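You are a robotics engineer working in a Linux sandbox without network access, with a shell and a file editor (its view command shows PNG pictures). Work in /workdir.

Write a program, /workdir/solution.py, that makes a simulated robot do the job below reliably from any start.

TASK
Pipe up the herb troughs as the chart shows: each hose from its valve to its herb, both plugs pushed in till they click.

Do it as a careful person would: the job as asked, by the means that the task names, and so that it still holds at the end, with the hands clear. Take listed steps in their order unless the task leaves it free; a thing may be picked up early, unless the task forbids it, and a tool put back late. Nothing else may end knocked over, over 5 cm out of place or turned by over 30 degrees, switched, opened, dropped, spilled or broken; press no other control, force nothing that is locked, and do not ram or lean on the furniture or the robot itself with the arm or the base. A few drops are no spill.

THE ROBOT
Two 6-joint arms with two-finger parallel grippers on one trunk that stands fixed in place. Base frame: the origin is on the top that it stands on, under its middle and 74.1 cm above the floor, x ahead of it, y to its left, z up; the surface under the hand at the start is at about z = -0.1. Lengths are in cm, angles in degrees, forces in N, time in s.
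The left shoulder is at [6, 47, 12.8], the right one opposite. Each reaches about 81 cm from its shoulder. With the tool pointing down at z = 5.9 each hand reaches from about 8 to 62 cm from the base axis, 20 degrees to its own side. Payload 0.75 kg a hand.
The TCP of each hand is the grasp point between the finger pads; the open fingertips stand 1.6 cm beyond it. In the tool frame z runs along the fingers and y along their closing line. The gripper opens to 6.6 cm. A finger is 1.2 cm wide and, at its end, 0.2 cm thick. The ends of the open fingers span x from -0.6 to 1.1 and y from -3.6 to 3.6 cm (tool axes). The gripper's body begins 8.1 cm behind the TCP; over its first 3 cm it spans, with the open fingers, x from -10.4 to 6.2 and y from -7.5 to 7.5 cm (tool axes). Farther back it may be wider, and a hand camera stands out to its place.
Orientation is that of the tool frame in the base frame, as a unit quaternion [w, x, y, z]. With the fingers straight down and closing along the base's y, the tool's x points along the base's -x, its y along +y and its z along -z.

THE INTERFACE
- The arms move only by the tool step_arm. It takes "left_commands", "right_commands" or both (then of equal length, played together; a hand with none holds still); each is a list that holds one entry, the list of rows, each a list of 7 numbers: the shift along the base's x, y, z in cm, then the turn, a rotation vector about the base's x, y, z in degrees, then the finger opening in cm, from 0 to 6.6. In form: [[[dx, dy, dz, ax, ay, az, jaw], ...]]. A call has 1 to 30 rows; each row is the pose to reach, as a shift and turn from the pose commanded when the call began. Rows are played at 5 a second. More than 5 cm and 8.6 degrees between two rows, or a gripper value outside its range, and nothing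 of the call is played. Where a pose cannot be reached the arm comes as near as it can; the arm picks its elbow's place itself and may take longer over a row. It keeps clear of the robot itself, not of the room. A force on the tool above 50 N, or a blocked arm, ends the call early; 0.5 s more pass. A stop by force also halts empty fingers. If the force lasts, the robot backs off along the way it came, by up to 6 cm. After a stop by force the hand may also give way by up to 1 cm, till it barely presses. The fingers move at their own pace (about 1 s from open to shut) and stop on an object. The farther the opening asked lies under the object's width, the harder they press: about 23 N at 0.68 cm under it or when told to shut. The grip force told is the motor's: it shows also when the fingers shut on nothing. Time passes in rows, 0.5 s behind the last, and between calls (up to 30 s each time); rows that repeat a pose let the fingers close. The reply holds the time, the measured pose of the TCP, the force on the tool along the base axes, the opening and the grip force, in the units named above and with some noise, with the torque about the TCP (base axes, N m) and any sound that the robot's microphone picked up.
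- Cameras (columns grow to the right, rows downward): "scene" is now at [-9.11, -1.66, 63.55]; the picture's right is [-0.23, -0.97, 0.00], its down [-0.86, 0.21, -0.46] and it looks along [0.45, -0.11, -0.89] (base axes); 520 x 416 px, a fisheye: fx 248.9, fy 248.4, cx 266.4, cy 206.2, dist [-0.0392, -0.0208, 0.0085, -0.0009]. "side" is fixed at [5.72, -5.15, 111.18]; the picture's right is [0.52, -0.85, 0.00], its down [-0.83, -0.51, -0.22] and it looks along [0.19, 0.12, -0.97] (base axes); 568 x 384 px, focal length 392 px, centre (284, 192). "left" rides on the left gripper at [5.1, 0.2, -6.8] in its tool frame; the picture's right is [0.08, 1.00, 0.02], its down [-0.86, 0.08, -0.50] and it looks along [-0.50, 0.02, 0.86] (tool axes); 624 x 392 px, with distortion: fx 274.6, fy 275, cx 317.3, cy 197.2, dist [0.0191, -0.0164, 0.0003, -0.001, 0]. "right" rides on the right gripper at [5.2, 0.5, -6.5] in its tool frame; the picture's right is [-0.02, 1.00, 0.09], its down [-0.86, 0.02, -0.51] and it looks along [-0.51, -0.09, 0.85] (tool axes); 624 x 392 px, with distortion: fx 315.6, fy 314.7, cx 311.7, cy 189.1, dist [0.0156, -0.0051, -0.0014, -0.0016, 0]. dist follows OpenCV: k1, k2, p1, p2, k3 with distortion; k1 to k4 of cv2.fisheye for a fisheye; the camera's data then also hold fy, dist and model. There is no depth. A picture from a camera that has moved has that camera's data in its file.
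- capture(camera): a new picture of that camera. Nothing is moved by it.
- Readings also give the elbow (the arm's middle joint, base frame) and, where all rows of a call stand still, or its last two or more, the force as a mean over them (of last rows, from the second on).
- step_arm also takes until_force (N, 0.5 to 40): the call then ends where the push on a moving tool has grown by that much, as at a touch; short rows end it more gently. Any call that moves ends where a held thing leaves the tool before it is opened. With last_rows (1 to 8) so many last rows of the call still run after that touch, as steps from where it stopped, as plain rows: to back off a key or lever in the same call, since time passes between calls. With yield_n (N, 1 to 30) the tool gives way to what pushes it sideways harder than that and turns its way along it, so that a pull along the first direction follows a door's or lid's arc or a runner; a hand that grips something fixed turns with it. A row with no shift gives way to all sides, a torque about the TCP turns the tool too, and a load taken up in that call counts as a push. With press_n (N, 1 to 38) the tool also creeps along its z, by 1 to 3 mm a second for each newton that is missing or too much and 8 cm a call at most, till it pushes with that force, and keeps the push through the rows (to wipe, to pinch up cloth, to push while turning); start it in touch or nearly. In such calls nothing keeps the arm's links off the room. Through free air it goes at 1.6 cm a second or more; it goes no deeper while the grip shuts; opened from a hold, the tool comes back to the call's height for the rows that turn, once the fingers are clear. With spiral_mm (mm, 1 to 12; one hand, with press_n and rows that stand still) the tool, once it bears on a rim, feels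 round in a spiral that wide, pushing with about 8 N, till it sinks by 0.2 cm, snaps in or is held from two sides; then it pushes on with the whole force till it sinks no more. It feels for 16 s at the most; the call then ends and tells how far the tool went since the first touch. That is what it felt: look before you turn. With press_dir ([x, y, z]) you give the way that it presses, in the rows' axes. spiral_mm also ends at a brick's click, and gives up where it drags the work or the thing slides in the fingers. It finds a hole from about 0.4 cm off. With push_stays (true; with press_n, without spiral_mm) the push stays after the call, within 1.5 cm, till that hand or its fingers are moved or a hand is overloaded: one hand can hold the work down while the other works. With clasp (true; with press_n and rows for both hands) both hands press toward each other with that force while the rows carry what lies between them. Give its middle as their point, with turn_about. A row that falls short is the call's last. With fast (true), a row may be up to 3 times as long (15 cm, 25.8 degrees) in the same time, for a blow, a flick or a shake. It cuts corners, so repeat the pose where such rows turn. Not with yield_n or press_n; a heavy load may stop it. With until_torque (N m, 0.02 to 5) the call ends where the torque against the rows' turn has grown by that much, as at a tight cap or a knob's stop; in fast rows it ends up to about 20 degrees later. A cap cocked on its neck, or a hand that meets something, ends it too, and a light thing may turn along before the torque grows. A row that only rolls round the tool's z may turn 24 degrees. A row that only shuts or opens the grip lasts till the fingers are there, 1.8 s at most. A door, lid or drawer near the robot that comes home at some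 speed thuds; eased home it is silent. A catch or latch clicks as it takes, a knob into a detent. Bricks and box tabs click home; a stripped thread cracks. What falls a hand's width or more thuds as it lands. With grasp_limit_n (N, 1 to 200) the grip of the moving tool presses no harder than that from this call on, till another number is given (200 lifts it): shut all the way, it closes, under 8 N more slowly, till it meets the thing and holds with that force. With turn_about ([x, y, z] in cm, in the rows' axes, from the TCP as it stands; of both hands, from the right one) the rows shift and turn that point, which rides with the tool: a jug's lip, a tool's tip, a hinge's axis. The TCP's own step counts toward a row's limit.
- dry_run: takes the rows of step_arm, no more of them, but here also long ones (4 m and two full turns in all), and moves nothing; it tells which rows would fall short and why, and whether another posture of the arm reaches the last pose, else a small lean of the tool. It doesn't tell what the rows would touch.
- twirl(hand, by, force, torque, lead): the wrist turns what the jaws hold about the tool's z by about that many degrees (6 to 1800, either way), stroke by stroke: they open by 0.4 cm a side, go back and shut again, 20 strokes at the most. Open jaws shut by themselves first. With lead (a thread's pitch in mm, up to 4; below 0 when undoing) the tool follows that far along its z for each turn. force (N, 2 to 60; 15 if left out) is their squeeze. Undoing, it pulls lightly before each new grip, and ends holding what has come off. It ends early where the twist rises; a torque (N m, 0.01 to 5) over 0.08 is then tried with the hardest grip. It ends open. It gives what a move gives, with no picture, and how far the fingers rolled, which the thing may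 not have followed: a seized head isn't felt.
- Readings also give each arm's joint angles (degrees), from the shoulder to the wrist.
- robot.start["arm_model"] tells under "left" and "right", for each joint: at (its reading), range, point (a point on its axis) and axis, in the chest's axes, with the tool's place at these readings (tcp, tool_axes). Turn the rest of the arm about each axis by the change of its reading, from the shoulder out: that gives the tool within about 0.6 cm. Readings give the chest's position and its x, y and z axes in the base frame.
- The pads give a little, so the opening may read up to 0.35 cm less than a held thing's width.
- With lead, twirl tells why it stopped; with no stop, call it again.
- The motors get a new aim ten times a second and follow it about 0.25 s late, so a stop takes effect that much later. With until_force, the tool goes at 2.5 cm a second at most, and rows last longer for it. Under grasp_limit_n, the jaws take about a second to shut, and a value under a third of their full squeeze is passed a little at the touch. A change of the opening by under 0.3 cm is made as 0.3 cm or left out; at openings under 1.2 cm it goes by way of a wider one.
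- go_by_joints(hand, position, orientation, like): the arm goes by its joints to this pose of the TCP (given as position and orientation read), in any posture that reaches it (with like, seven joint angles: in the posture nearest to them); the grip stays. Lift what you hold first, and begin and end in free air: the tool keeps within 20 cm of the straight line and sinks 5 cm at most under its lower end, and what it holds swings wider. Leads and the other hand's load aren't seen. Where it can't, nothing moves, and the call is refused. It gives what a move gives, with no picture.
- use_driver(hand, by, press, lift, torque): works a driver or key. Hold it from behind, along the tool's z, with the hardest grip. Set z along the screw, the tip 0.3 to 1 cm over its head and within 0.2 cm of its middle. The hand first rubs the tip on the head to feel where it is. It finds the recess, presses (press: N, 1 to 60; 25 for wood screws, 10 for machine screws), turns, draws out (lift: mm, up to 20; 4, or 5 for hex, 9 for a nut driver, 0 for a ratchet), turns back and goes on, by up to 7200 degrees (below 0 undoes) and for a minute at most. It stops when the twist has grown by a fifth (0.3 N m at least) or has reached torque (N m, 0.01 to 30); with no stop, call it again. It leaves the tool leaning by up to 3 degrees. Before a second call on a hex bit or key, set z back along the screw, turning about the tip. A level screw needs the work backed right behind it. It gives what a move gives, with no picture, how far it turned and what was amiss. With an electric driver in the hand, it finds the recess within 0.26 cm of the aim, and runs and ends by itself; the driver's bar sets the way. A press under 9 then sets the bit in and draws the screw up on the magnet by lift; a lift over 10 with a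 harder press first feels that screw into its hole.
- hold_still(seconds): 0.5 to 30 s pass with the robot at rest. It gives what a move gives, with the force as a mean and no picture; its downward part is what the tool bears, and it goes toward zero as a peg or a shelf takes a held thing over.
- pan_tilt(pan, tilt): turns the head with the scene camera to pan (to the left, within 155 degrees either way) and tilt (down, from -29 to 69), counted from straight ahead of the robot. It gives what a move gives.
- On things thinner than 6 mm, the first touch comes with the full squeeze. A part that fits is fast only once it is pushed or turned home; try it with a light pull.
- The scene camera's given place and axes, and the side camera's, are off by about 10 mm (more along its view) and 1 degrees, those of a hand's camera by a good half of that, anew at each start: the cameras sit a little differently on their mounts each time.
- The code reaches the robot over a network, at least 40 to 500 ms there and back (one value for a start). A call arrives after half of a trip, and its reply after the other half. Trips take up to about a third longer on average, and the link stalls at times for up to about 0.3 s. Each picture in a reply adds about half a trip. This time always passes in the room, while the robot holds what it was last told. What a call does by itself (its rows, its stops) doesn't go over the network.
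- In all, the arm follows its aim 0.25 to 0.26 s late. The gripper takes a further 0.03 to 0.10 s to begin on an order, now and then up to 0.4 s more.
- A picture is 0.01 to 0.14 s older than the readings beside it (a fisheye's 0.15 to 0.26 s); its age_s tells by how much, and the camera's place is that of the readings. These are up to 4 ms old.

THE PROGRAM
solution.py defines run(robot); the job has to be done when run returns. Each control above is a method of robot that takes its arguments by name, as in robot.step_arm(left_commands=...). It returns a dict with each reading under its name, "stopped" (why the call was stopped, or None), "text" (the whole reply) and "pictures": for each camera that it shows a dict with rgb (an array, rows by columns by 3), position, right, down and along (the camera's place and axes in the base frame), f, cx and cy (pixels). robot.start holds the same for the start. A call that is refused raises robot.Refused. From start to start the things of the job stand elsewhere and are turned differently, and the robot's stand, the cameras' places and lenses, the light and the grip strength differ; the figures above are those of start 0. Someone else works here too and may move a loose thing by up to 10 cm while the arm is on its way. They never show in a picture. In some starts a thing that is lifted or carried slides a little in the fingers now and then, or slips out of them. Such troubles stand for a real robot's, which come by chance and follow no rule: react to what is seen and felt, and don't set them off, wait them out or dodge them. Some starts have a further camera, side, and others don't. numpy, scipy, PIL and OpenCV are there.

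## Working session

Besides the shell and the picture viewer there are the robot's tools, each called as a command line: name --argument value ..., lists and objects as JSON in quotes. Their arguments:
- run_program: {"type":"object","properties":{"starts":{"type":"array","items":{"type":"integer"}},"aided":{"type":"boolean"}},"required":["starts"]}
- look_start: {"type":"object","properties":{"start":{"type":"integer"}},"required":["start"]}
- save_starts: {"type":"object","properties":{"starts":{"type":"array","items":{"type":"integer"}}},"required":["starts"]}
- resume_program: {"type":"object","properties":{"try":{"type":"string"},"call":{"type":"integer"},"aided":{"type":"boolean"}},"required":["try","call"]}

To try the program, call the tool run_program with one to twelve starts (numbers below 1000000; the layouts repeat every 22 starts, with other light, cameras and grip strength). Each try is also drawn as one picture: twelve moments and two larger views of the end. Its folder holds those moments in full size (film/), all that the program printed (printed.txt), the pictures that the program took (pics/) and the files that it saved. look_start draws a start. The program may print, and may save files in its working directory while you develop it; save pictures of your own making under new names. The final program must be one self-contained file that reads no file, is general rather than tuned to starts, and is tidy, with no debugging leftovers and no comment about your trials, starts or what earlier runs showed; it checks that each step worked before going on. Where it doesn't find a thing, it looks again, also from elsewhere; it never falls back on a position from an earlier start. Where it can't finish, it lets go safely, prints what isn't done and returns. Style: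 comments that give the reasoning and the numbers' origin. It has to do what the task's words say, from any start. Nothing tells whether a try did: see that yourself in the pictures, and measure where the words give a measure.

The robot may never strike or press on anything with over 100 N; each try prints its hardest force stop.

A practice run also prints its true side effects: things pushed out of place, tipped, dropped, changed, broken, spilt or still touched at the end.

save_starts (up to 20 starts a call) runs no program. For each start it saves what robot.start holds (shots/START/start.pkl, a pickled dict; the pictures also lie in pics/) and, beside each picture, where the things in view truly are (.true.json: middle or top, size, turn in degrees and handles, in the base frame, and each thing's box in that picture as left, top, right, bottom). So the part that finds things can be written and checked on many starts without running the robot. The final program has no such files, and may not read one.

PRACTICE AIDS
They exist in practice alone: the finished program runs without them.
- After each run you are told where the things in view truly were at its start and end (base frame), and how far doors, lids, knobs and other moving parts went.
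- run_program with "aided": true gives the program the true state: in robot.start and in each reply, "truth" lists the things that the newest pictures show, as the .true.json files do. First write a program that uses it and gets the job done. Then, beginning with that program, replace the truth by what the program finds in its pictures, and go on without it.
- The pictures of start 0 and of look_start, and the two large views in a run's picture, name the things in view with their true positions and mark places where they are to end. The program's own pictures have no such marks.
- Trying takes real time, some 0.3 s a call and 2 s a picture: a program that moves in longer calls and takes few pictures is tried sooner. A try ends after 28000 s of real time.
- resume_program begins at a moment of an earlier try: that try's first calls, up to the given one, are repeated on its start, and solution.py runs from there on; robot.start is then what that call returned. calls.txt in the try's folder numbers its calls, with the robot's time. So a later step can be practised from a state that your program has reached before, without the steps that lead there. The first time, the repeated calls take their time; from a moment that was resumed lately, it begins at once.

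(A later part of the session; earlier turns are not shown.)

```bash
cd /workdir && cat parts/50_*.py; sed -n 1,330p parts/60_*.py
```

```text
# ---------------------------------------------------------------------------
# Choosing postures and ways that keep clear of the room
# ---------------------------------------------------------------------------
# Balls (x, y, z, radius; tool frame) that cover the nearly shut fingers, and the
# hand: the fingers' rail, motor, camera, the bracket opposite it, and the wrist.
FINGERS = np.array([[x * front, y * side, z, r] for front in (1, -1) for side in (1, -1) for x, y, z, r in
                    [(0.2, 1.1, 1.1, 0.5), (0.5, 1.5, -0.7, 0.8), (0.8, 2.0, -2.4, 1.15),
                     (1.0, 2.5, -4.4, 1.6), (1.0, 3.0, -6.4, 2.0)]])
HAND = np.array([[0, 5.3, -9, 2.9], [0, -5.3, -9, 2.9], [0, 0, -11, 3.5], [5.3, 0, -7.6, 1.7],
                 [-6.5, 0, -11.5, 2.7], [-9.5, 0, -12, 3.0], [0, 0, -15, 3.5], [0, 0, -19, 4.3]])
PADDING = 0.4                           # by about so much the hand's balls are too large
CARRY = 3.0     # a carried plug's height above the sockets


def backed(p, rot, by=4.0):
    """A hand's pose, drawn back along its fingers."""
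    return p - by * rot[:, 2], rot


def grip_pose(place, yaw, tilt, roll=0.0, pitch=0.0):
    """The hand's pose for a plug. The fingertips reach down to half a millimetre
    above its underside, and the pads cross it a little ahead of its middle,
    which leaves the spigot less leverage to tip it in the grip."""
    sin, cos = np.sin(np.radians(tilt)), np.cos(np.radians(tilt))
    height = FINGER_END * cos + max(0.6 * sin, -0.4 * sin) - BODY_R + 0.05
    axes = turn([0, 0, yaw]) @ turn([0, -pitch, 0]) @ turn([roll, 0, 0])
    return place + axes @ [0.25 - height * sin / cos, 0, height], axes @ attitude(0, tilt)


class Planner:
    """Rates postures, and finds ways between them."""

    def __init__(self, boxes, chart, plug):
        self.boxes, self.chart, self.plug = boxes, chart, plug

    def obstacles(self):
        """Origins, axes, lower and upper corners of the blocks to keep out of."""
        origin, axes = self.chart.frame()
        level = origin, turn([0, 0, yaw_of(axes[:, 0])])
        # The chart stands in the middle of a niche 122 cm wide, on two feet.
        blocks = [((origin, axes), cuboid([-0.3, 30], 22 * SIGNS, [-0.7, 31])),
                  (level, cuboid([14, 40], [-70, 70], [-20, 90])),
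                  ((np.zeros(3), np.eye(3)), cuboid([-12, 5], [-5, 5], [-5, 75]))]      # the robot's post
        for side in (1, -1):
            blocks += [(level, cuboid([-90, 40], [60 * side, 90 * side], [-20, 90])),
                       (level, cuboid([-1.5, 14], [16 * side, 18.5 * side], [-20, -11]))]
        for box in self.boxes:
            plugs = [cuboid([-FACE - 3.4, -FACE], y + 0.6 * SIGNS, SOCKET_Z + 0.6 * SIGNS) for y in box.filled]
            blocks += [((box.frame()[0], turn([0, 0, box.yaw])), part * box.belief.size) for part in box.bulk + plugs]
        return [np.array(column) for column in zip(*[(*frame, c.min(axis=0), c.max(axis=0)) for frame, c in blocks])]

    def gaps(self, points):
        origins, axes, low, high = self.obstacles()
        local = np.einsum("nbi,bij->nbj", points[:, None] - origins, axes)
        return norm(local - np.clip(local, low, high)).min(axis=1)

    def clearance(self, arm, track, margin=0.0, load=()):
        """The least room, less the margin, that the fingers with their load
        (more balls) have along a track, and that the rest of the arm has."""
        balls, centres = np.vstack([*load, FINGERS, HAND]), []
        for q in track:
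            tcp, tool, joints, _ = arm.chain.links(q)
            centres.append(np.vstack([tcp + balls[:, :3] @ tool.T, np.linspace(joints[4], joints[2], 6)]))
        centres, hand = np.array(centres), slice(len(balls) - len(HAND), len(balls))
        gaps = self.gaps(centres.reshape(-1, 3)).reshape(len(track), -1) - np.reshape(margin, (-1, 1))
        # The robot keeps the hand out of a drum round the arm's foot (sounded with dry_run).
        aside, above = norm(centres[:, hand, :2] - arm.chain.points[0, :2]), centres[:, hand, 2]
        drum = np.hypot(np.maximum(aside - 13, 0), np.maximum(above - 11.5, 0))
        gaps[:, hand] = np.min([gaps[:, hand], drum, above - arm.belief.table], axis=0)
        room = gaps.min(axis=0) - np.r_[balls[:, 3], np.full(5, 3.5), 6.0]      # forearm and elbow
        return room[:hand.start].min(), room[hand.start:].min()

    def strain(self, arm, track):
        """0 for easy postures, a few units for awkward ones, inf for impossible ones."""
        if not arm.chain.allows(track, 6):
            return np.inf
        fingers, hand = self.clearance(arm, track)
        stretch = max(norm(arm.chain.links(q)[2][4] - arm.chain.points[1]) for q in track)
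        if fingers < 0 or hand < -PADDING or stretch > 59.7:    # the wrist gets 60.6 cm from the shoulder
            return np.inf
        straight_wrist = ramp(abs(track[:, 4]).min(), 22, 4)    # there its rolling joints must spin
        return (2 * ramp(hand, 1.5, 0) + 2 * ramp(hand, 0, -PADDING) + 2 * ramp(stretch, 56, 60)
                + 4 * straight_wrist ** 2 + ramp(abs(track[:, 3]).max(), 100, 170))

    def rate(self, arm, poses):
        """The strain of a short run of poses, in the posture with the wrist bent down."""
        shoulder, (p, rot) = arm.chain.points[0], poses[0]
        swing = wrap(yaw_of(p - 20 * rot[:, 2] - shoulder) - yaw_of(arm.chain.tcp - shoulder))
        q = arm.chain.at + [swing * arm.chain.axes[0, 2], 0, 0, 0, 0, 0]
        lead_in = arm.chain.follow(q, between([arm.chain.pose(q), poses[0]], 15, 25))
        if lead_in is None:
            return np.inf
        return self.strain(arm, arm.chain.follow(wrap(lead_in[-1]), poses))

    def route(self, arm, goal):
        """Poses to pass on the way to the goal: none if the straight line is
        free, else the shortest detour. Height counts double, since lifting a
        plug drags its hose about. None if there is no way."""
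        (p0, r0), (p1, r1) = arm.pose(), goal
        halfway = turn(turn_of(r1 @ r0.T) / 2) @ r0
        middles = (p0 + p1) / 2 + cuboid([6, 0, -6, -12, -20], [-16, -8, 0, 8, 16], [0, 6, 13])
        detour = norm(middles - p0) + norm(middles - p1) + middles[:, 2]
        middles = middles[np.argsort(detour)]
        high = [np.r_[p[:2], max(p[2], 22.0)] for p in (p0, p1)]
        options = [[], *([(middle, halfway)] for middle in middles), [(high[0], r0), (high[1], r1)],
                   [(high[0], r0), ((high[0] + high[1]) / 2, attitude(0, 0)), (high[1], r1)]]
        load = ()
        if self.plug.arm is arm:
            load = np.c_[(self.plug.world(cuboid([-2, 0.7, 2], [0], [0])) - p0) @ r0, [0.4, 0.7, 0.2]]
        ways = []
        for via in options:
            poses = between([(p0, r0), *via, goal], 3.0, 6.0)
            track = arm.chain.follow(arm.q, poses)
            if not arm.chain.allows(track, 5) or abs(np.diff([arm.q, *track], axis=0)).max() > 35:
                continue
            # A moving arm strays by a centimetre or two. The first step is
            # excused: the hand may start close to something.
            first = int(len(track) > 1)
            stray = [0.25 * max(min(norm(p - p0) - 3, norm(p - p1)), 0) for p, _ in poses[first:]]
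            for margin in (0.0, 0.6, 1.4, 2.9):
                fingers, hand = self.clearance(arm, track[first:], np.minimum(stray, margin), load)
                if fingers < 0 or hand < -PADDING:
                    break
                ways.append((margin, via))
            else:
                return via
        return max(ways, key=lambda way: way[0], default=(0, None))[1]

    def go(self, arm, goal):
        via = self.route(arm, goal)
        if via is None:
            raise Setback(f"the {arm.name} arm finds no free way")
        arm.move(*goal, via=via)


# ---------------------------------------------------------------------------
# Looking round
# ---------------------------------------------------------------------------
class End:
    """One of the ten connections to make."""

    def __init__(self, colour, box, y):
        self.colour, self.box, self.y = colour, box, y
        self.clicked = False
        self.pulled = False     # its plug has just been pulled clear by the hose
        self.setbacks = self.misses = 0

    def __str__(self):
        return f"the {self.colour} plug at the {self.box.name}"

    @property
    def filled(self):
        return self.y in self.box.filled

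    def seat(self, depth=SEATED):
        """Where the barrel's middle is when the spigot's end is that deep in the socket."""
        return self.box.world([depth - TIP - FACE, self.y, SOCKET_Z])


class Site:
    """The robot at its table, and what it knows about the things there."""

    def __init__(self, robot):
        self.robot, self.belief = robot, Belief()
        self.arms = [Arm(robot, name, self.belief) for name in ("left", "right")]
        self.head = self.belief.add(0, CAMERA_ERROR)
        self.troughs = [Box(self.belief, "long trough", 11.79, (7.59, 0.0, -7.59)),
                        Box(self.belief, "short trough", 8.51, (4.28, -4.28))]
        self.block = Box(self.belief, "valve block", 9.59, (7.62, 3.81, 0.0, -3.81, -7.62))
        self.boxes = [*self.troughs, self.block]
        self.chart, self.plug = Chart(self.belief), Plug(self.belief)
        self.planner = Planner(self.boxes, self.chart, self.plug)
        self.ends, self.scene = [], None

    @staticmethod
    def rest_pose(arm, tilt=10):
        """High and to the side, out of the scene camera's and the other arm's way."""
        return np.array([32.0, 38.0 * arm.side, 28.0]), attitude(0, tilt)

    def park(self, arm):
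        for _ in range(4):
            try:
                p, rot = arm.pose()
                if norm(p - self.rest_pose(arm)[0]) > 4:
                    if p[2] < self.belief.table + 4:
                        arm.move(*backed(p, rot))
                    self.planner.go(arm, self.rest_pose(arm))
                    arm.anchor()
                return
            except Setback:     # it is close to something: back off, and try from there
                with contextlib.suppress(Setback):
                    arm.command([(arm.aim[0] - 3 * arm.aim[1][:, 2] + [-1, 0, 1], arm.aim[1])])
        raise Setback(f"the {arm.name} arm cannot get clear")

    def use(self, arm):
        """Only one arm works at a time."""
        self.park(self.arms[arm is self.arms[0]])
        return arm

    def nearer_arm(self, place):
        return self.arms[int(place[1] < 0)]

    def find_fingers(self, arm):
        """Learns how the hand's camera sits, from the fingertips against the table."""
        for jaw in (JAW_OPEN, JAW):
            arm.set_jaw(jaw)
            for tilt in (-15, -25, -5):
                arm.move(*self.rest_pose(arm, tilt))
                if learn(arm.look(), Fingers(arm), met=0.8):
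                    break

    def table_top(self, view):
        """The scene picture's pixels in which something may stand on the table."""
        origin, axes = self.chart.frame()
        along = np.linspace(-57, 57, 9)
        outline = np.vstack([cuboid([3 - origin[0]], along, [-Chart.RAISED]), cuboid([12], along, [-6])])
        board = self.chart.world(cuboid([0], np.linspace(-22, 22, 5), [0, 31]))
        return view.fill(origin + outline @ turn([0, 0, yaw_of(axes[:, 0])]).T) & ~view.fill(board, 1)

    def open_ground(self, view):
        """The pixels in which a loose plug may lie."""
        allowed = ~view.hidden if view.arm else self.table_top(view)
        parts = [box.world(part) for box in self.boxes for part in box.bulk]
        parts += [self.chart.world(cuboid([0, 12], [15 * side, 19.5 * side], [-13.5, 0])) for side in (1, -1)]
        parts += [end.seat() + 1.15 * Plug.BARREL @ end.box.frame()[1].T for end in self.ends if end.filled]
        for corners in parts:
            if ((corners - view.p) @ view.rot[:, 2]).min() > 1:
                allowed = allowed & ~view.fill(corners, 2)
        return allowed

    def look_over(self):
        """Takes a scene picture with the arms out of the way, and finds anew
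        whatever is not where it was. Tells whether chart and boxes all show."""
        for arm in self.arms:
            self.park(arm)
        view = self.scene = View(self.robot.capture(camera="scene")["pictures"]["scene"], self.belief, self.head)
        if Fit(view, self.chart).met < 0.6 and not self.chart.locate(view):
            return False
        allowed, found = self.table_top(view), []
        for box in self.boxes:
            found.append(box.locate(view, allowed))
            allowed &= ~view.fill(box.world(np.vstack(box.bulk)), 1)
        return all(found)

    def aim_camera(self, arm, point, yaw, tilt, distance):
        """Brings a point into the picture's upper half, where no finger is, as nearly
        from the given direction as the arm can manage. Tells whether it could."""
        sight = arm.camera[0] + distance * unit(np.array([-0.33, 0.0, 1.0]))
        options = []
        for change in cuboid([0, -15, 15, -35, 35, -60, 60], [0, -10, 10, -20, 22, -35], [0]):
            rot = attitude(yaw + change[0], tilt + change[1])
            goal = point - rot @ sight, rot
            options.append((self.planner.rate(arm, [goal]) + norm(change / [30, 15, 1]), goal))
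        for cost, goal in cheapest(options)[:6]:
            via = self.planner.route(arm, goal)
            if via is not None:
                self.use(arm).move(*goal, via=via)
                return True
        return False

    def survey(self, arm, box):
        """Measures a box from several sides, which also calibrates the arm, and reads its labels."""
        found = 0
        for y, yaw, tilt, distance in [(0, 0, 35, 26), (3, 15, 42, 20), (-3, -15, 30, 20),
                                       (0, 0, 45, 30), (6, 0, 35, 22), (-6, 0, 35, 22)]:
            if self.aim_camera(arm, box.world([-FACE, y, LABEL_Z]), box.yaw + yaw, tilt, distance):
                view = arm.look()
                if learn(view, box, met=0.7, seen=45):
                    box.read_labels(view)
                    found += 1
            if found >= 3 and len(box.labels) == len(box.sockets):
                return
        if not found or len(box.labels) < len(box.sockets):
            raise Setback(f"the labels on the {box.name} cannot be read")

    def prepare(self):
        """Finds the chart and the boxes, and works out which plug goes where."""
        for arm in self.arms:
            arm.move(*self.rest_pose(arm), via=[(arm.pose()[0] * [1, 1, 0] + 28 * UP, arm.pose()[1])])
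            arm.anchor()
            self.find_fingers(arm)
            arm.move(*self.rest_pose(arm))
        for pan, tilt in ((0, 52), (-12, 47), (12, 57)):    # each shows the chart and the whole table
            self.robot.pan_tilt(pan=pan, tilt=tilt)
            self.robot.hold_still(seconds=0.5)              # the fisheye's pictures lag
            if self.look_over():
                break
        else:
            raise Setback("the chart and the boxes are not all to be seen")
        colours, digits, words = self.chart.read(self.scene)
        for arm, box in itertools.product(self.arms, self.boxes):
            if box is self.block or arm is self.nearer_arm(box.frame()[0]):
                self.survey(arm, box)
        # The chart's numbers and words are matched with those on the boxes as pictures.
        for prints, boxes in ((digits, [self.block]), (words, self.troughs)):
            sockets = [(box, y) for box in boxes for y in box.sockets]
            likeness = [[printed @ box.labels[y] for box, y in sockets] for printed in prints]
            matches = linear_sum_assignment(likeness, maximize=True)[1]
            self.ends += [End(colour, *sockets[k]) for colour, k in zip(colours, matches)]

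    def clutter(self, places, yaw):
        """How much lies where the fingers come down beside a plug, from 0 to 1."""
        beside = cuboid(np.linspace(-1.5, 1.5, 5), [-1.8, -1.3, 1.3, 1.8], [0]) @ turn([0, 0, yaw]).T
        shade = self.scene.sample(self.scene.rgb.min(axis=2), places[..., None, :] + beside)
        return ramp(shade, 0.8, 0.4).mean(axis=-1)

    def inspect(self, arm, colour, place):
        """Measures the plug that was sighted at place from above. Returns that
        picture, or None if the plug is not there."""
        if not self.aim_camera(arm, place, 0, 0, 21):
            return None
        view = arm.look()
        ground = self.open_ground(view)
        plugs = find_plugs(view, colour, ground & view.fill(place + cuboid([-4, 4], [-4, 4], [0])))
        for at, yaw in sorted(plugs, key=lambda plug: norm(plug[0] - place)):
            guesses = []
            # A hose across it can mislead, and its ends look alike but for the hose.
            for more in (0, 180, 45, -135, -45, 135, 90, -90):
                self.plug.expect(colour, at, yaw + more)
                fit = Fit(view, self.plug)
                x, y, z, way, _ = fit.values(self.plug.pose)
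                middle = view.on_level(view.project([x, y, z + self.belief.table]), at[2])[0]
                guesses.append((fit.met + 0.3 * trace_hose(view, ground, middle, way, 3)[1].mean(), way))
                if len(guesses) > 1 and max(guesses)[0] > 1.1:
                    break
            self.plug.expect(colour, at, max(guesses)[1])
            if learn(view, self.plug, met=0.4):
                return view
        return None

    def search(self, end):
        """Goes over the table with the hands' cameras, for a plug that the scene
        camera does not show. Returns its picture from above."""
        spots = cuboid([14, 28, 41, 52], [-38, -12, 12, 38], [self.belief.table])
        for spot in spots[np.argsort(norm(spots - end.seat(-8)))]:
            arm = self.nearer_arm(spot)
            if self.aim_camera(arm, spot, 0, 0, 30):
                view = arm.look_wide()
                for place, _ in find_plugs(view, end.colour, self.open_ground(view)):
                    view = self.inspect(arm, end.colour, place)
                    if view:
                        return view
        raise Setback("the plug is nowhere to be seen")

    def measure_depth(self, end):
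        """How deep a plug is in the socket, seen from above; None if none is there."""
        for yaw, tilt in ((0, 12), (25, 25), (-25, 25)):
            arms = sorted(self.arms, key=lambda arm: arm is not self.nearer_arm(end.seat(-10)))
            arm = next((arm for arm in arms if self.aim_camera(arm, end.seat(), end.box.yaw + yaw, tilt, 18)), None)
            if arm is None:
                continue
            view = arm.look()
            self.belief.loosen(end.box.pose, [0.1, 0.1, 0.5])
            learn(view, end.box, met=0.5)
            self.plug.expect(end.colour, end.seat(), end.box.yaw, (0.3, 0.3, 0.15, 3, 3))
            if learn(view, self.plug, met=0.5):
                # A picture tells distance poorly, but the socket's height is known.
                at = view.on_level(view.project(self.plug.place), end.seat()[2])[0]
                return (at - end.seat(0)) @ heading(end.box.yaw)
        return None


# ---------------------------------------------------------------------------
# Taking plugs up and putting them down
# ---------------------------------------------------------------------------
class Handling(Site):
    STANDOFF = -4.0     # the spigot's depth at which a carry ends

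    def __init__(self, robot):
        super().__init__(robot)
        self.approaches = {}

    def approach(self, arm, end, tilt):
        """(strain, roll, lift) of the best way to a socket with a grip of that tilt.
        Rolling the hand about the plug brings the wrist nearer to the shoulder, or
        away from a neighbour. It needs 10 degrees either way to twist, better 20."""
        def pose(roll, depth=SEATED, lift=0.0):
            return grip_pose(end.seat(depth) + lift * UP, end.box.yaw, tilt, roll)

        key = arm, end, tilt, *np.round(end.seat())
        if key not in self.approaches:
            rolls = np.arange(-60, 61, 10)
            seated = np.array([self.planner.rate(arm, [pose(roll)]) for roll in rolls])
            costs = (ndimage.maximum_filter(seated, 3) + 0.3 * ndimage.maximum_filter(seated.clip(0, 4), 5)
                     + (rolls / 30) ** 2)
            options = [(cost + extra + 0.5 * self.planner.rate(arm, [pose(roll, self.STANDOFF, lift), pose(roll)]), roll, lift)
                       for cost, roll in cheapest(zip(costs[1:-1], rolls[1:-1]))[:3] for lift, extra in ((CARRY, 0), (0.7, 0.7))]
            self.approaches[key] = min(options, default=(np.inf, 0, 0))
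        return self.approaches[key]

    def grip_strain(self, arm, place, yaw, tilt):
        p, rot = grip_pose(place, yaw, tilt)
        return self.planner.rate(arm, [(p - back * heading(yaw) + lift * UP, rot) for back, lift in ((4, 8), (2, 3), (0, 0))])

    def plan(self, end, place, yaw):
        """(arm, tilt) of a grip that serves both for picking the plug up and for pushing it in."""
        options = []
        # At 35 degrees the camera sights well along the plug, and the fingers still clear the table.
        for arm, tilt in itertools.product(self.arms, (35, 28, 42, 22, 17, 48)):
            strain = self.grip_strain(arm, place, yaw, tilt) + ((tilt - 35) / 14) ** 2
            if strain < np.inf:
                far = norm(end.seat() - arm.chain.points[1]) / 30
                options.append((strain + self.approach(arm, end, tilt)[0] + far, arm, tilt))
        return next((option[1:] for option in cheapest(options)), None)

    def any_grip(self, place, yaw):
        """(arm, tilt) of a grip that at least serves to lay the plug down elsewhere."""
        grips = itertools.product(self.arms, (20, 10, 0, 30, -15, 45, -30))
        options = [(self.grip_strain(arm, place, yaw, tilt) + abs(tilt - 15) / 20, arm, tilt) for arm, tilt in grips]
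        return next((option[1:] for option in cheapest(options)), None)

    def in_the_way(self, view):
        """The pixels that show hoses, or plugs other than the inspected one."""
        black = (view.rgb.max(axis=2) < 0.42) & ~view.masks[self.plug.colour]
        for part in (Plug.SPIGOT, Plug.SLEEVE):
            black &= ~view.fill(self.plug.world(part), 2)
        coloured = np.any([view.masks[colour] for colour in COLOURS if colour != "white"], axis=0)
        return (black | coloured & ~view.fill(self.plug.world(Plug.BARREL), 4)) & self.open_ground(view)

    def way_in(self, view):
        """(crowding, run_up, draw_back) for the inspected plug: how much hose (cm across)
        lies where the fingers best come down, how far behind the plug that is, and
        how far the plug must be drawn back to get it out from under a hose. Hoses
        over its front can be pushed off; one behind it would shove the plug away."""
        along, across = np.arange(-3.5, 3.3, 0.25), np.arange(-1.6, 1.65, 0.1)
        spots = self.plug.place + cuboid(along, across, [0]) @ turn([0, 0, yaw_of(self.plug.way)]).T
        taken = 0.1 * view.sample(self.in_the_way(view), spots).reshape(len(along), -1)
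        foreign = np.maximum(taken.sum(axis=1) - 0.1 - 0.65 * (along < -2), 0)      # less its own hose
        crowding = foreign + taken[:, abs(across) > 0.85].sum(axis=1)
        options = [(crowding[abs(along + back) < 1].mean(), back) for back in np.arange(0, 2.6, 0.5)]
        crowding, run_up = min(options, key=lambda option: option[0] + 0.06 * option[1])
        crossings = along[(foreign > 0.15) & (along > -run_up)]
        return crowding, run_up, 3.5 - crossings.min() if len(crossings) else 0.0

    def follow_plug(self, view):
        """Measures the lying plug again; the fingers may have stirred it through a hose."""
        if not self.plug.follow(view, [0.03, 0.03, 0.01, 1, 0.5], [0.8, 0.6, 0.05, 8, 3], met=0.4):
            raise Setback("the plug has moved")

    def check_grip(self, view, slip=1.0):
        """Measures how the plug sits in the fingers; it may have slid."""
        drift = slip * np.array([0.08, 0.02, 0.08, 1.5, 3])
        if view.arm.opening < 1.0 or not self.plug.follow(view, drift, [0.3, 0.05, 0.3, 2, 10], met=0.5):
            raise Setback("the plug is not to be seen in the fingers")
        self.plug.hide(view)

    def grip_is_sound(self):
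        """The pads reach under the plug's axis, and stop short of its front."""
        (place, axes), (p, rot) = self.plug.frame(), self.plug.arm.pose()
        toe, heel = (p + np.array([[-0.4, 0, FINGER_END], [0.6, 0, FINGER_END]]) @ rot.T - place) @ axes
        return (toe[2] + heel[2]) / 2 < -0.03 and toe[0] < 1.4 and heel[0] > -1.1

    def grip(self, arm, tilt, run_up=0.0, roll=0.0):
        """Steers the fingers round the inspected plug by the hand's camera, and shuts them."""
        def pose(back=0.0, lift=0.0):
            at, yaw = self.plug.place, yaw_of(self.plug.way)
            at[2] = max(at[2], self.belief.table + BODY_R - 0.35)   # the table is known to about 3 mm
            return grip_pose(at - back * heading(yaw) + lift * UP, yaw, tilt, roll, np.clip(pitch_of(self.plug.way), -15, 8))

        self.planner.go(self.use(arm), pose(run_up + 4, 8))
        for back, lift in ((1.5, 4), (0.6, 1.8)):
            self.follow_plug(arm.look())
            arm.move(*pose(run_up + back, lift), pace=0.5)
        self.follow_plug(arm.look())
        arm.settle(*pose(run_up + 0.5, 1.5))
```

```bash
cd /workdir && sed -n 331,730p parts/60_*.py
```

```text
        if run_up:
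            arm.move(*pose(0.3, 0.2), via=[pose(run_up, 0.3)], pace=0.25, push=GENTLY)
            self.follow_plug(arm.look())
        for _ in range(3):
            arm.move(*pose(), pace=0.25, push=GENTLY)
            self.follow_plug(arm.look())
            if (abs(arm.pose()[0] - pose()[0]) < [0.25, 0.25, 0.1]).all():
                break
        if norm(arm.pose()[0] - pose()[0]) > 0.7:
            raise Setback("the fingers do not get round the plug")
        arm.set_jaw(0)
        self.plug.take(arm)
        if not 1.0 < arm.opening < 1.6:     # the barrel reads about 1.25 cm
            raise Setback("the fingers did not shut on the plug alone")

    def lift(self, arm, draw_back):
        p, rot = arm.pose()
        p = p - draw_back * heading(yaw_of(self.plug.way))
        arm.move(p + 2.5 * UP, rot, via=[(p + 0.4 * UP, rot)], pace=0.5)
        self.check_grip(arm.look())
        if not self.grip_is_sound():
            raise Setback("the plug sits badly in the fingers")
        arm.move(p + (SOCKET_Z + CARRY - BODY_R) * UP, rot)

    def plug_pose(self, place, yaw, roll=0.0):
        """The hand's pose that brings the held plug there, level."""
        (at, axes), (p, rot) = self.plug.frame(), self.plug.arm.pose()
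        change = turn([0, 0, yaw]) @ turn([roll, 0, 0]) @ square_up(axes).T
        return place + change @ (p - at), change @ rot

    def let_go(self, arm):
        with contextlib.suppress(Setback):
            arm.move(*arm.pose(), push=GENTLY)      # ease off first, or the hand would jump
        self.plug.arm = None
        arm.set_jaw(JAW)

    def spot_cost(self, end, spots, yaw):
        """How ill places suit a plug: near things, among hoses, or with its hose
        taut, which would turn it. The shortest hose spans 26 cm with ease."""
        cost = 40 * (ramp(self.planner.gaps(spots), 8, 2) + self.clutter(spots, yaw))
        for twin in self.ends:
            if twin.colour == end.colour and twin.filled:
                cost += 3 * np.maximum(norm(spots - twin.seat(-5)) - 26, 0)
        return cost

    def carry_to_free_spot(self, arm, end):
        """Brings the held plug over a spot from which it can be taken for its socket."""
        here, options = self.plug.place, []
        spots = here * [1, 1, 0] + cuboid(range(-21, 22, 3), range(-21, 22, 3), [self.belief.table + BODY_R])
        for aside in (0, -35, 35):
            yaw = end.box.yaw / 2 + aside
            costs = (self.spot_cost(end, spots, yaw) + 40 * self.clutter(spots, yaw + 90) + abs(aside) / 12
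                     + 0.4 * norm(spots - end.seat(-12)) + 0.3 * norm(spots - here))
            options += zip(costs, spots, itertools.repeat(yaw))
        for _, spot, yaw in cheapest(options)[:60]:
            # Coming in forwards straightens the hose behind the plug.
            above, low = (self.plug_pose(spot - back * heading(yaw) + lift * UP, yaw) for back, lift in ((5, 7), (0, 3)))
            if self.planner.rate(arm, [above, low, self.plug_pose(spot, yaw)]) < 4 and self.plan(end, spot, yaw):
                via = self.planner.route(arm, above)
                if via is not None:
                    return arm.move(*low, via=[*via, above])

    def lay_down(self, arm, end):
        """Puts the held plug on the table, and lets go."""
        with contextlib.suppress(Setback):
            if arm.opening > 0.8 and self.plug.place[2] > self.belief.table + 3.8:
                self.carry_to_free_spot(arm, end)
        with contextlib.suppress(Setback):
            p, rot = arm.pose()
            low = np.r_[p[:2], min(p[2], self.belief.table + 1.8)], rot
            if arm.opening > 0.8 and self.planner.rate(arm, [low]) < np.inf:
                arm.move(*low, pace=0.5, push=GENTLY)
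        self.let_go(arm)

    def hose_grips(self, view):
        """(cost, place, yaw) of the places where the inspected plug's hose lies free."""
        ground = self.open_ground(view)
        path, black = trace_hose(view, ground, self.plug.place, yaw_of(self.plug.way), 12)
        free = ground & ~self.in_the_way(view)
        beside = cuboid(np.linspace(-1.2, 1.2, 7), [-1.6, -1.25, -0.9, -0.6, 0.6, 0.9, 1.25, 1.6], [0])
        grips = []
        for k in range(3, len(path) - 2):
            yaw = yaw_of(path[k - 2] - path[k + 2])
            crowding = 1 - view.sample(free, path[k] + beside @ turn([0, 0, yaw]).T).mean()
            if crowding < 0.12 and black[k - 1:k + 2].min() > 0.5 and black[:k].mean() > 0.5:
                grips.append((60 * crowding + 0.2 * k, path[k], yaw))
        return cheapest(grips)

    def plan_pull(self, view, end):
        """(arm, the hand's pose on the hose, its pose after the pull), or None."""
        def hand(place, yaw, tilt):
            # The fingertips are to touch the table, which is known to about 3 mm.
            rot = attitude(yaw, tilt)
            return np.r_[place[:2], self.belief.table - 0.15 + 0.6 * abs(rot[2, 0])] - FINGER_END * rot[:, 2], rot

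        options = []
        for cost, place, yaw in self.hose_grips(view)[::2]:
            holds = cheapest((self.planner.rate(arm, [backed(*hand(place, yaw + flip, tilt), 7), hand(place, yaw + flip, tilt)])
                              + abs(tilt) / 15 + (arm is not view.arm), arm, flip, tilt)
                             for arm, flip, tilt in itertools.product(self.arms, (0, 180), (0, 20, -20, 40)))
            for (strain, *hold), length, bend in itertools.product(holds[:2], (4, 6, 8, 11, 14), (0, -25, 25, -50, 50, -75, 75)):
                goal = place - length * heading(yaw + bend)
                # The plug trails after the hand.
                trail = yaw_of(self.plug.place - goal)
                spot = goal + norm(self.plug.place - place) * heading(trail) + 0.3 * UP
                passing = self.clutter(np.linspace(place, goal, 6), yaw + bend).mean()
                options.append((cost + strain + self.spot_cost(end, spot[None], trail)[0] + 10 * passing + 0.2 * length
                                + abs(bend) / 40, hold, place, yaw, goal, trail, spot))
        pulls = []
        for cost, (arm, flip, tilt), place, yaw, goal, trail, spot in cheapest(options)[:150]:
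            first, last = hand(place, yaw + flip, tilt), hand(goal, trail + flip, tilt)
            if len(pulls) < 12 and self.planner.rate(arm, [first, *between([first, last], 3, 20)]) < 6:
                pulls.append((cost + 8 * (self.plan(end, spot, trail) is None), arm, first, last))
        return next((pull[1:] for pull in cheapest(pulls)), None)

    def pull_clear(self, arm, end):
        """Draws the inspected plug onto open ground by its hose; tells whether a way was found."""
        at, behind = self.plug.place, self.plug.place - 8 * heading(yaw_of(self.plug.way))
        if not self.aim_camera(arm, np.array([min(at[0], behind[0]), (at[1] + behind[1]) / 2, at[2]]), 0, 0, 26):
            return False
        view = arm.look_wide()
        learn(view, self.plug, met=0.4)
        pull = self.plan_pull(view, end)
        if pull is None:
            return False
        arm, (p0, r0), (p1, r1) = pull
        self.planner.go(self.use(arm), backed(p0, r0, 7))
        arm.settle(*backed(p0, r0, 2))
        arm.move(p0, r0, pace=0.25, push=GENTLY)
        arm.set_jaw(0)
        try:
            if arm.opening < 0.7:       # else there are two hoses between the fingers
                arm.move(p1 + 0.7 * UP, r1, via=[(p0 + 1.2 * UP, r0), (p1 + 1.2 * UP, r1)], pace=0.3, push=GENTLY)
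        finally:
            arm.set_jaw(JAW)
        return True


# ---------------------------------------------------------------------------
# Pushing plugs in, and the job as a whole
# ---------------------------------------------------------------------------
class Job(Handling):
    PATIENCE = 8        # setbacks after which a plug is given up

    def sight_socket(self, arm, end, slip=0.4, shove=0.02):
        """Measures plug and box in one picture. Returns whether the box was made
        out, and the spigot's end from the socket's mouth (in, left, up)."""
        view = arm.look()
        self.check_grip(view, slip)
        self.belief.loosen(end.box.pose, shove * np.array([1, 1, 5]))
        seen = learn(view, end.box, met=0.55, seen=8)
        return seen, (self.plug.world([TIP, 0, 0]) - end.seat(TIP)) @ turn([0, 0, end.box.yaw])

    def line_up(self, arm, end, roll):
        """Brings the spigot to the socket's mouth. The plug hides the socket for the
        last 1.5 cm; there the rest of the box's face guides it. Joints that
        keep their way are the most exact, so every correction also goes forward."""
        # After a miss, aim a little off: the height is the least certain.
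        aside = np.array([(0, 0, 0), (0, 0, 0.17), (0, 0, -0.17), (0, 0.17, 0), (0, -0.17, 0)][end.misses % 5])
        for depths in [(-3.5, -2.3, -1.3, -0.7), (-0.4,)] + 2 * [(-1.7, -1.1, -0.7), (-0.4,)]:
            for depth in depths:
                arm.move(*self.plug_pose(end.seat(depth) + turn([0, 0, end.box.yaw]) @ aside, end.box.yaw, roll), pace=0.4)
                seen, tip = self.sight_socket(arm, end)
                if not (seen or depth > -2 or self.sight_socket(arm, end, shove=0.5)[0]):
                    raise Setback("the socket is not where it was")
            if norm((tip - aside)[1:]) < 0.14:      # the hole catches the spigot from about 2 mm
                break
        if not self.grip_is_sound():
            raise Setback("the plug has slid in the fingers")

    def twist(self, arm, pose, angles, push):
        """Goes to the pose by way of rolls about the plug's axis, pushing along it."""
        lever, axis = arm.pose()[0] - self.plug.place, heading(yaw_of(self.plug.way))
        rolls = [turn(angle * axis) for angle in angles]
        arm.move(*pose, via=[(pose[0] - lever + roll @ lever, roll @ pose[1]) for roll in rolls], push=push * axis)

    def twist_range(self, arm, end):
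        """How far the hand has room to roll either way; 25 degrees are plenty."""
        def is_free(angle):
            roll = turn(angle * heading(end.box.yaw))
            track = arm.chain.follow(arm.q, between([(p, rot), (end.seat() + roll @ (p - self.plug.place), roll @ rot)], 3, 10))
            return arm.chain.allows(track, 6) and self.planner.clearance(arm, track[-1:])[1] > 0

        p, rot = arm.pose()
        return [way * next((angle for angle in (25, 20, 15, 10) if is_free(way * angle)), 6) for way in (1, -1)]

    def enter(self, arm, end):
        """Feeds the spigot into the hole; a slight wobble helps it over the rim."""
        (p, rot), axis = arm.pose(), heading(end.box.yaw)
        start = (self.plug.place - end.seat(0)) @ axis
        for depth in (-0.15, 0.0, 0.15, 0.3):
            self.twist(arm, (p + (depth - start) * axis, rot), (5, -5), max(6 * depth, 0))

    def press_home(self, arm, end, angles):
        """Twists the plug to and fro under a light push until it clicks; tells whether it did.

        A straight push takes about 15 N, and the boxes slide away at 5 to 14 N.
        Twisted, the plug creeps in at 2 to 6 N, provided that it is not askew. It
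        tips in the pads, so its slant shows how far the hand is off the socket's axis.
        """
        (p, rot), yaw = arm.pose(), end.box.yaw
        push, deepest, seat, first_seat = 2.5, -1.0, end.seat(), end.seat()
        for step in range(24):
            if arm.heard_click:
                break
            tip = self.sight_socket(arm, end, slip=1.0, shove=0.1)[1]
            axis, way, shoved = heading(end.box.yaw), self.plug.way, norm(end.seat() - first_seat)
            outside = tip[0] < 0.2 and (step > 4 or shoved > 0.6) or norm(tip[1:]) > 0.5
            if outside or shoved > 2.0 or tip[0] > SEATED - 0.1 and push > 9:
                break
            if (end.seat() - seat) @ axis > 0.2:
                push = max(push - 1, 1.5)
            elif tip[0] < deepest + 0.05:
                push = min(push + 1, 14)
            deepest, seat = max(deepest, tip[0]), end.seat()
            rot, yaw = turn([0, 0, end.box.yaw - yaw]) @ rot, end.box.yaw
            p = p + ((arm.pose()[0] - p) @ axis + 0.05) * axis + 0.9 * (way - (way @ axis) * axis)
            self.twist(arm, (p, rot), angles, push)
        return arm.heard_click

    def draw_out(self, arm, end, angles):
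        """Twists the plug out again, since a plain pull would drag the box along.
        Returns how deep it still is."""
        for _ in range(10):
            (p, rot), axis = arm.pose(), heading(end.box.yaw)
            depth = self.sight_socket(arm, end, slip=1.0, shove=0.1)[1][0]
            if depth < 0.1:
                arm.move(p - 3 * axis, rot, pace=0.3, push=GENTLY)
                return depth - 3
            self.twist(arm, (p - 0.1 * axis, rot), np.clip(angles, -15, 15), -3)
        return depth

    def work_in(self, arm, end):
        """Works the lined-up plug in. Tells whether it is in the socket now, clicked or stuck."""
        angles, depth = self.twist_range(arm, end), 0.0
        arm.heard_click = False
        try:
            if not end.filled:
                self.enter(arm, end)
            # Should a click go unheard, the plug is deep and withstands a pull.
            depth = SEATED if self.press_home(arm, end, angles) else self.draw_out(arm, end, angles)
            end.clicked = depth > SEATED - 0.2
        except Setback as setback:      # leave it, rather than drag the box about by it
            print(f"{end}: {setback}")
            depth = (self.plug.place - end.seat(0.2)) @ heading(end.box.yaw)
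            end.clicked = arm.heard_click
        if end.clicked or depth > 0:
            end.box.filled.add(end.y)
        else:
            end.box.filled.discard(end.y)
        return end.filled

    def leave(self, arm, end, lift):
        """Lets go of a plug in its socket, and backs off without catching its hose."""
        self.let_go(arm)
        (p, rot), axis = arm.pose(), heading(end.box.yaw)
        arm.move(p - 4 * axis + lift * UP, rot, via=[backed(p, rot, 0.6 * lift)], pace=0.4, push=GENTLY)
        if not end.clicked:
            raise Setback("the plug is stuck short of the click")

    def connect(self, arm, end):
        """Carries the held plug to its socket and pushes it home."""
        strain, roll, lift = self.approach(arm, end, self.plug.tilt)
        if strain == np.inf:
            raise Setback("the socket cannot be reached with this grip")
        self.planner.go(arm, self.plug_pose(end.seat(self.STANDOFF) + lift * UP, end.box.yaw, roll))
        self.sight_socket(arm, end, slip=1.5, shove=0.1)
        if not self.grip_is_sound() or abs(pitch_of(self.plug.way)) > 12:
            raise Setback("the plug has slid in the fingers")
        for _ in range(3):
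            self.line_up(arm, end, roll)
            if self.work_in(arm, end):
                return self.leave(arm, end, lift)
            end.misses += 1
        raise Setback("the plug does not go in")

    def reseat(self, end):
        """Takes a new grip on a plug that is in its socket but has not clicked."""
        if self.measure_depth(end) is None:
            return end.box.filled.discard(end.y)
        grip = self.plan(end, end.seat(-2), end.box.yaw)
        if grip is None:
            raise Setback("the socket cannot be reached")
        arm, (_, roll, lift) = grip[0], self.approach(grip[0], end, grip[1])
        self.grip(*grip, roll=roll)
        if not self.work_in(arm, end):
            raise Setback("the plug has to be put in anew")
        self.leave(arm, end, lift)

    def fetch(self, end, place, arm):
        """Brings the plug that was sighted at place to its socket, or else to where it can be taken better."""
        view = place is not None and self.inspect(arm, end.colour, place) or self.search(end)
        crowding, run_up, draw_back = self.way_in(view)
        place, yaw = self.plug.place, yaw_of(self.plug.way)
        direct = self.plan(end, place, yaw)
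        grip = direct or self.any_grip(place, yaw)
        # A hose right across the fingers' place is a crowding of about 1.
        hemmed_in = crowding + 0.1 * run_up * end.setbacks > 0.15
        end.pulled = (grip is None or hemmed_in and not end.pulled) and self.pull_clear(view.arm, end)
        if end.pulled:
            return
        if grip is None:
            raise Setback("the plug cannot be taken as it lies")
        self.grip(*grip, run_up)
        self.lift(grip[0], draw_back)
        if direct:
            self.connect(grip[0], end)
        else:
            self.lay_down(grip[0], end)

    def candidates(self):
        """(cost, end, place, yaw) for the loose plugs in the scene picture, the most promising first."""
        sighted, allowed = [], self.open_ground(self.scene)
        for colour in COLOURS:
            ends = sorted((e for e in self.ends if e.colour == colour and not e.filled), key=lambda e: e.seat()[1])
            plugs = find_plugs(self.scene, colour, allowed, len(ends))
            # The right plug goes to the right socket, so that the hose gets no loop.
            plugs.sort(key=lambda plug: plug[0][1])
            if len(plugs) == 1:
                ends.sort(key=lambda e: norm(e.seat() - plugs[0][0]))
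            sighted += [(end, *plug, ends) for end, plug in zip(ends, plugs)]
        options = []
        for end, place, yaw, ends in sighted:
            # Short carries disturb least, and a hose that is begun gets finished.
            # Before its sockets it hangs in the air, where it bars the way to other plugs.
            hanging = np.array([e.seat(depth) for e in ends for depth in range(-12, 1, 2)])
            barred = sum(ramp(norm((hanging - at)[:, :2]).min(), 6, 2) for other, at, *_ in sighted if other not in ends)
            cost = (norm(end.seat() - place) + 40 * self.clutter(place, yaw) + 25 * len(ends) + 8 * barred
                    + 12 * end.setbacks - 30 * end.pulled)
            options.append((cost, end, place, yaw))
        return cheapest(options)

    def next_step(self, ends):
        """(end, place, arm): best a plug that can go straight in, else any in sight, else one to search for."""
        fewest = min(end.setbacks for end in ends)
        options = [option[1:] for option in self.candidates() if option[1] in ends and option[1].setbacks < fewest + 3]
        for end, place, yaw in options:
            grip = self.plan(end, place, yaw)
            if grip:
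                return end, place, grip[0]
        for end, place, _ in options:
            return end, place, self.nearer_arm(place)
        return min(ends, key=lambda end: end.setbacks), None, None

    def check_plugs(self):
        """Looks whether the plugs are still home: a tug on a hose may have drawn one."""
        for end in sorted((end for end in self.ends if end.clicked), key=lambda end: end.seat(-10)[1]):
            depth = self.measure_depth(end)
            end.clicked = depth is not None and depth > SEATED - 0.3    # it is measured to about 1 mm

    def work(self):
        """Connects plug after plug, until a last look finds nothing more to do."""
        checked = False
        for _ in range(60):
            self.look_over()
            ends = [end for end in self.ends if not end.clicked and end.setbacks < self.PATIENCE]
            if not ends and checked:
                return
            checked = not ends
            if checked:
                self.check_plugs()
                continue
            end, place, arm = next(((end, None, None) for end in ends if end.filled), None) or self.next_step(ends)
            try:
                if end.filled:
                    self.reseat(end)
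                else:
                    self.fetch(end, place, arm)
            except Setback as setback:
                print(f"{end}: {setback}")
                end.setbacks += 1
                if self.plug.arm and end.filled:
                    self.let_go(self.plug.arm)
                elif self.plug.arm:
                    self.lay_down(self.plug.arm, end)


def run(robot):
    job = Job(robot)
    for _ in range(3):
        try:
            if not job.ends:
                job.prepare()
            job.work()
            break
        except (Setback, robot.Refused) as setback:
            print(f"Interrupted: {setback}")
    for arm in job.arms:
        with contextlib.suppress(Setback, robot.Refused):
            if job.plug.arm is arm:
                job.let_go(arm)
            job.park(arm)
    missing = [str(end) for end in job.ends if not end.clicked] if job.ends else ["all plugs"]
    print("Not done: " + ", ".join(missing) if missing else "All hoses are connected.")
```

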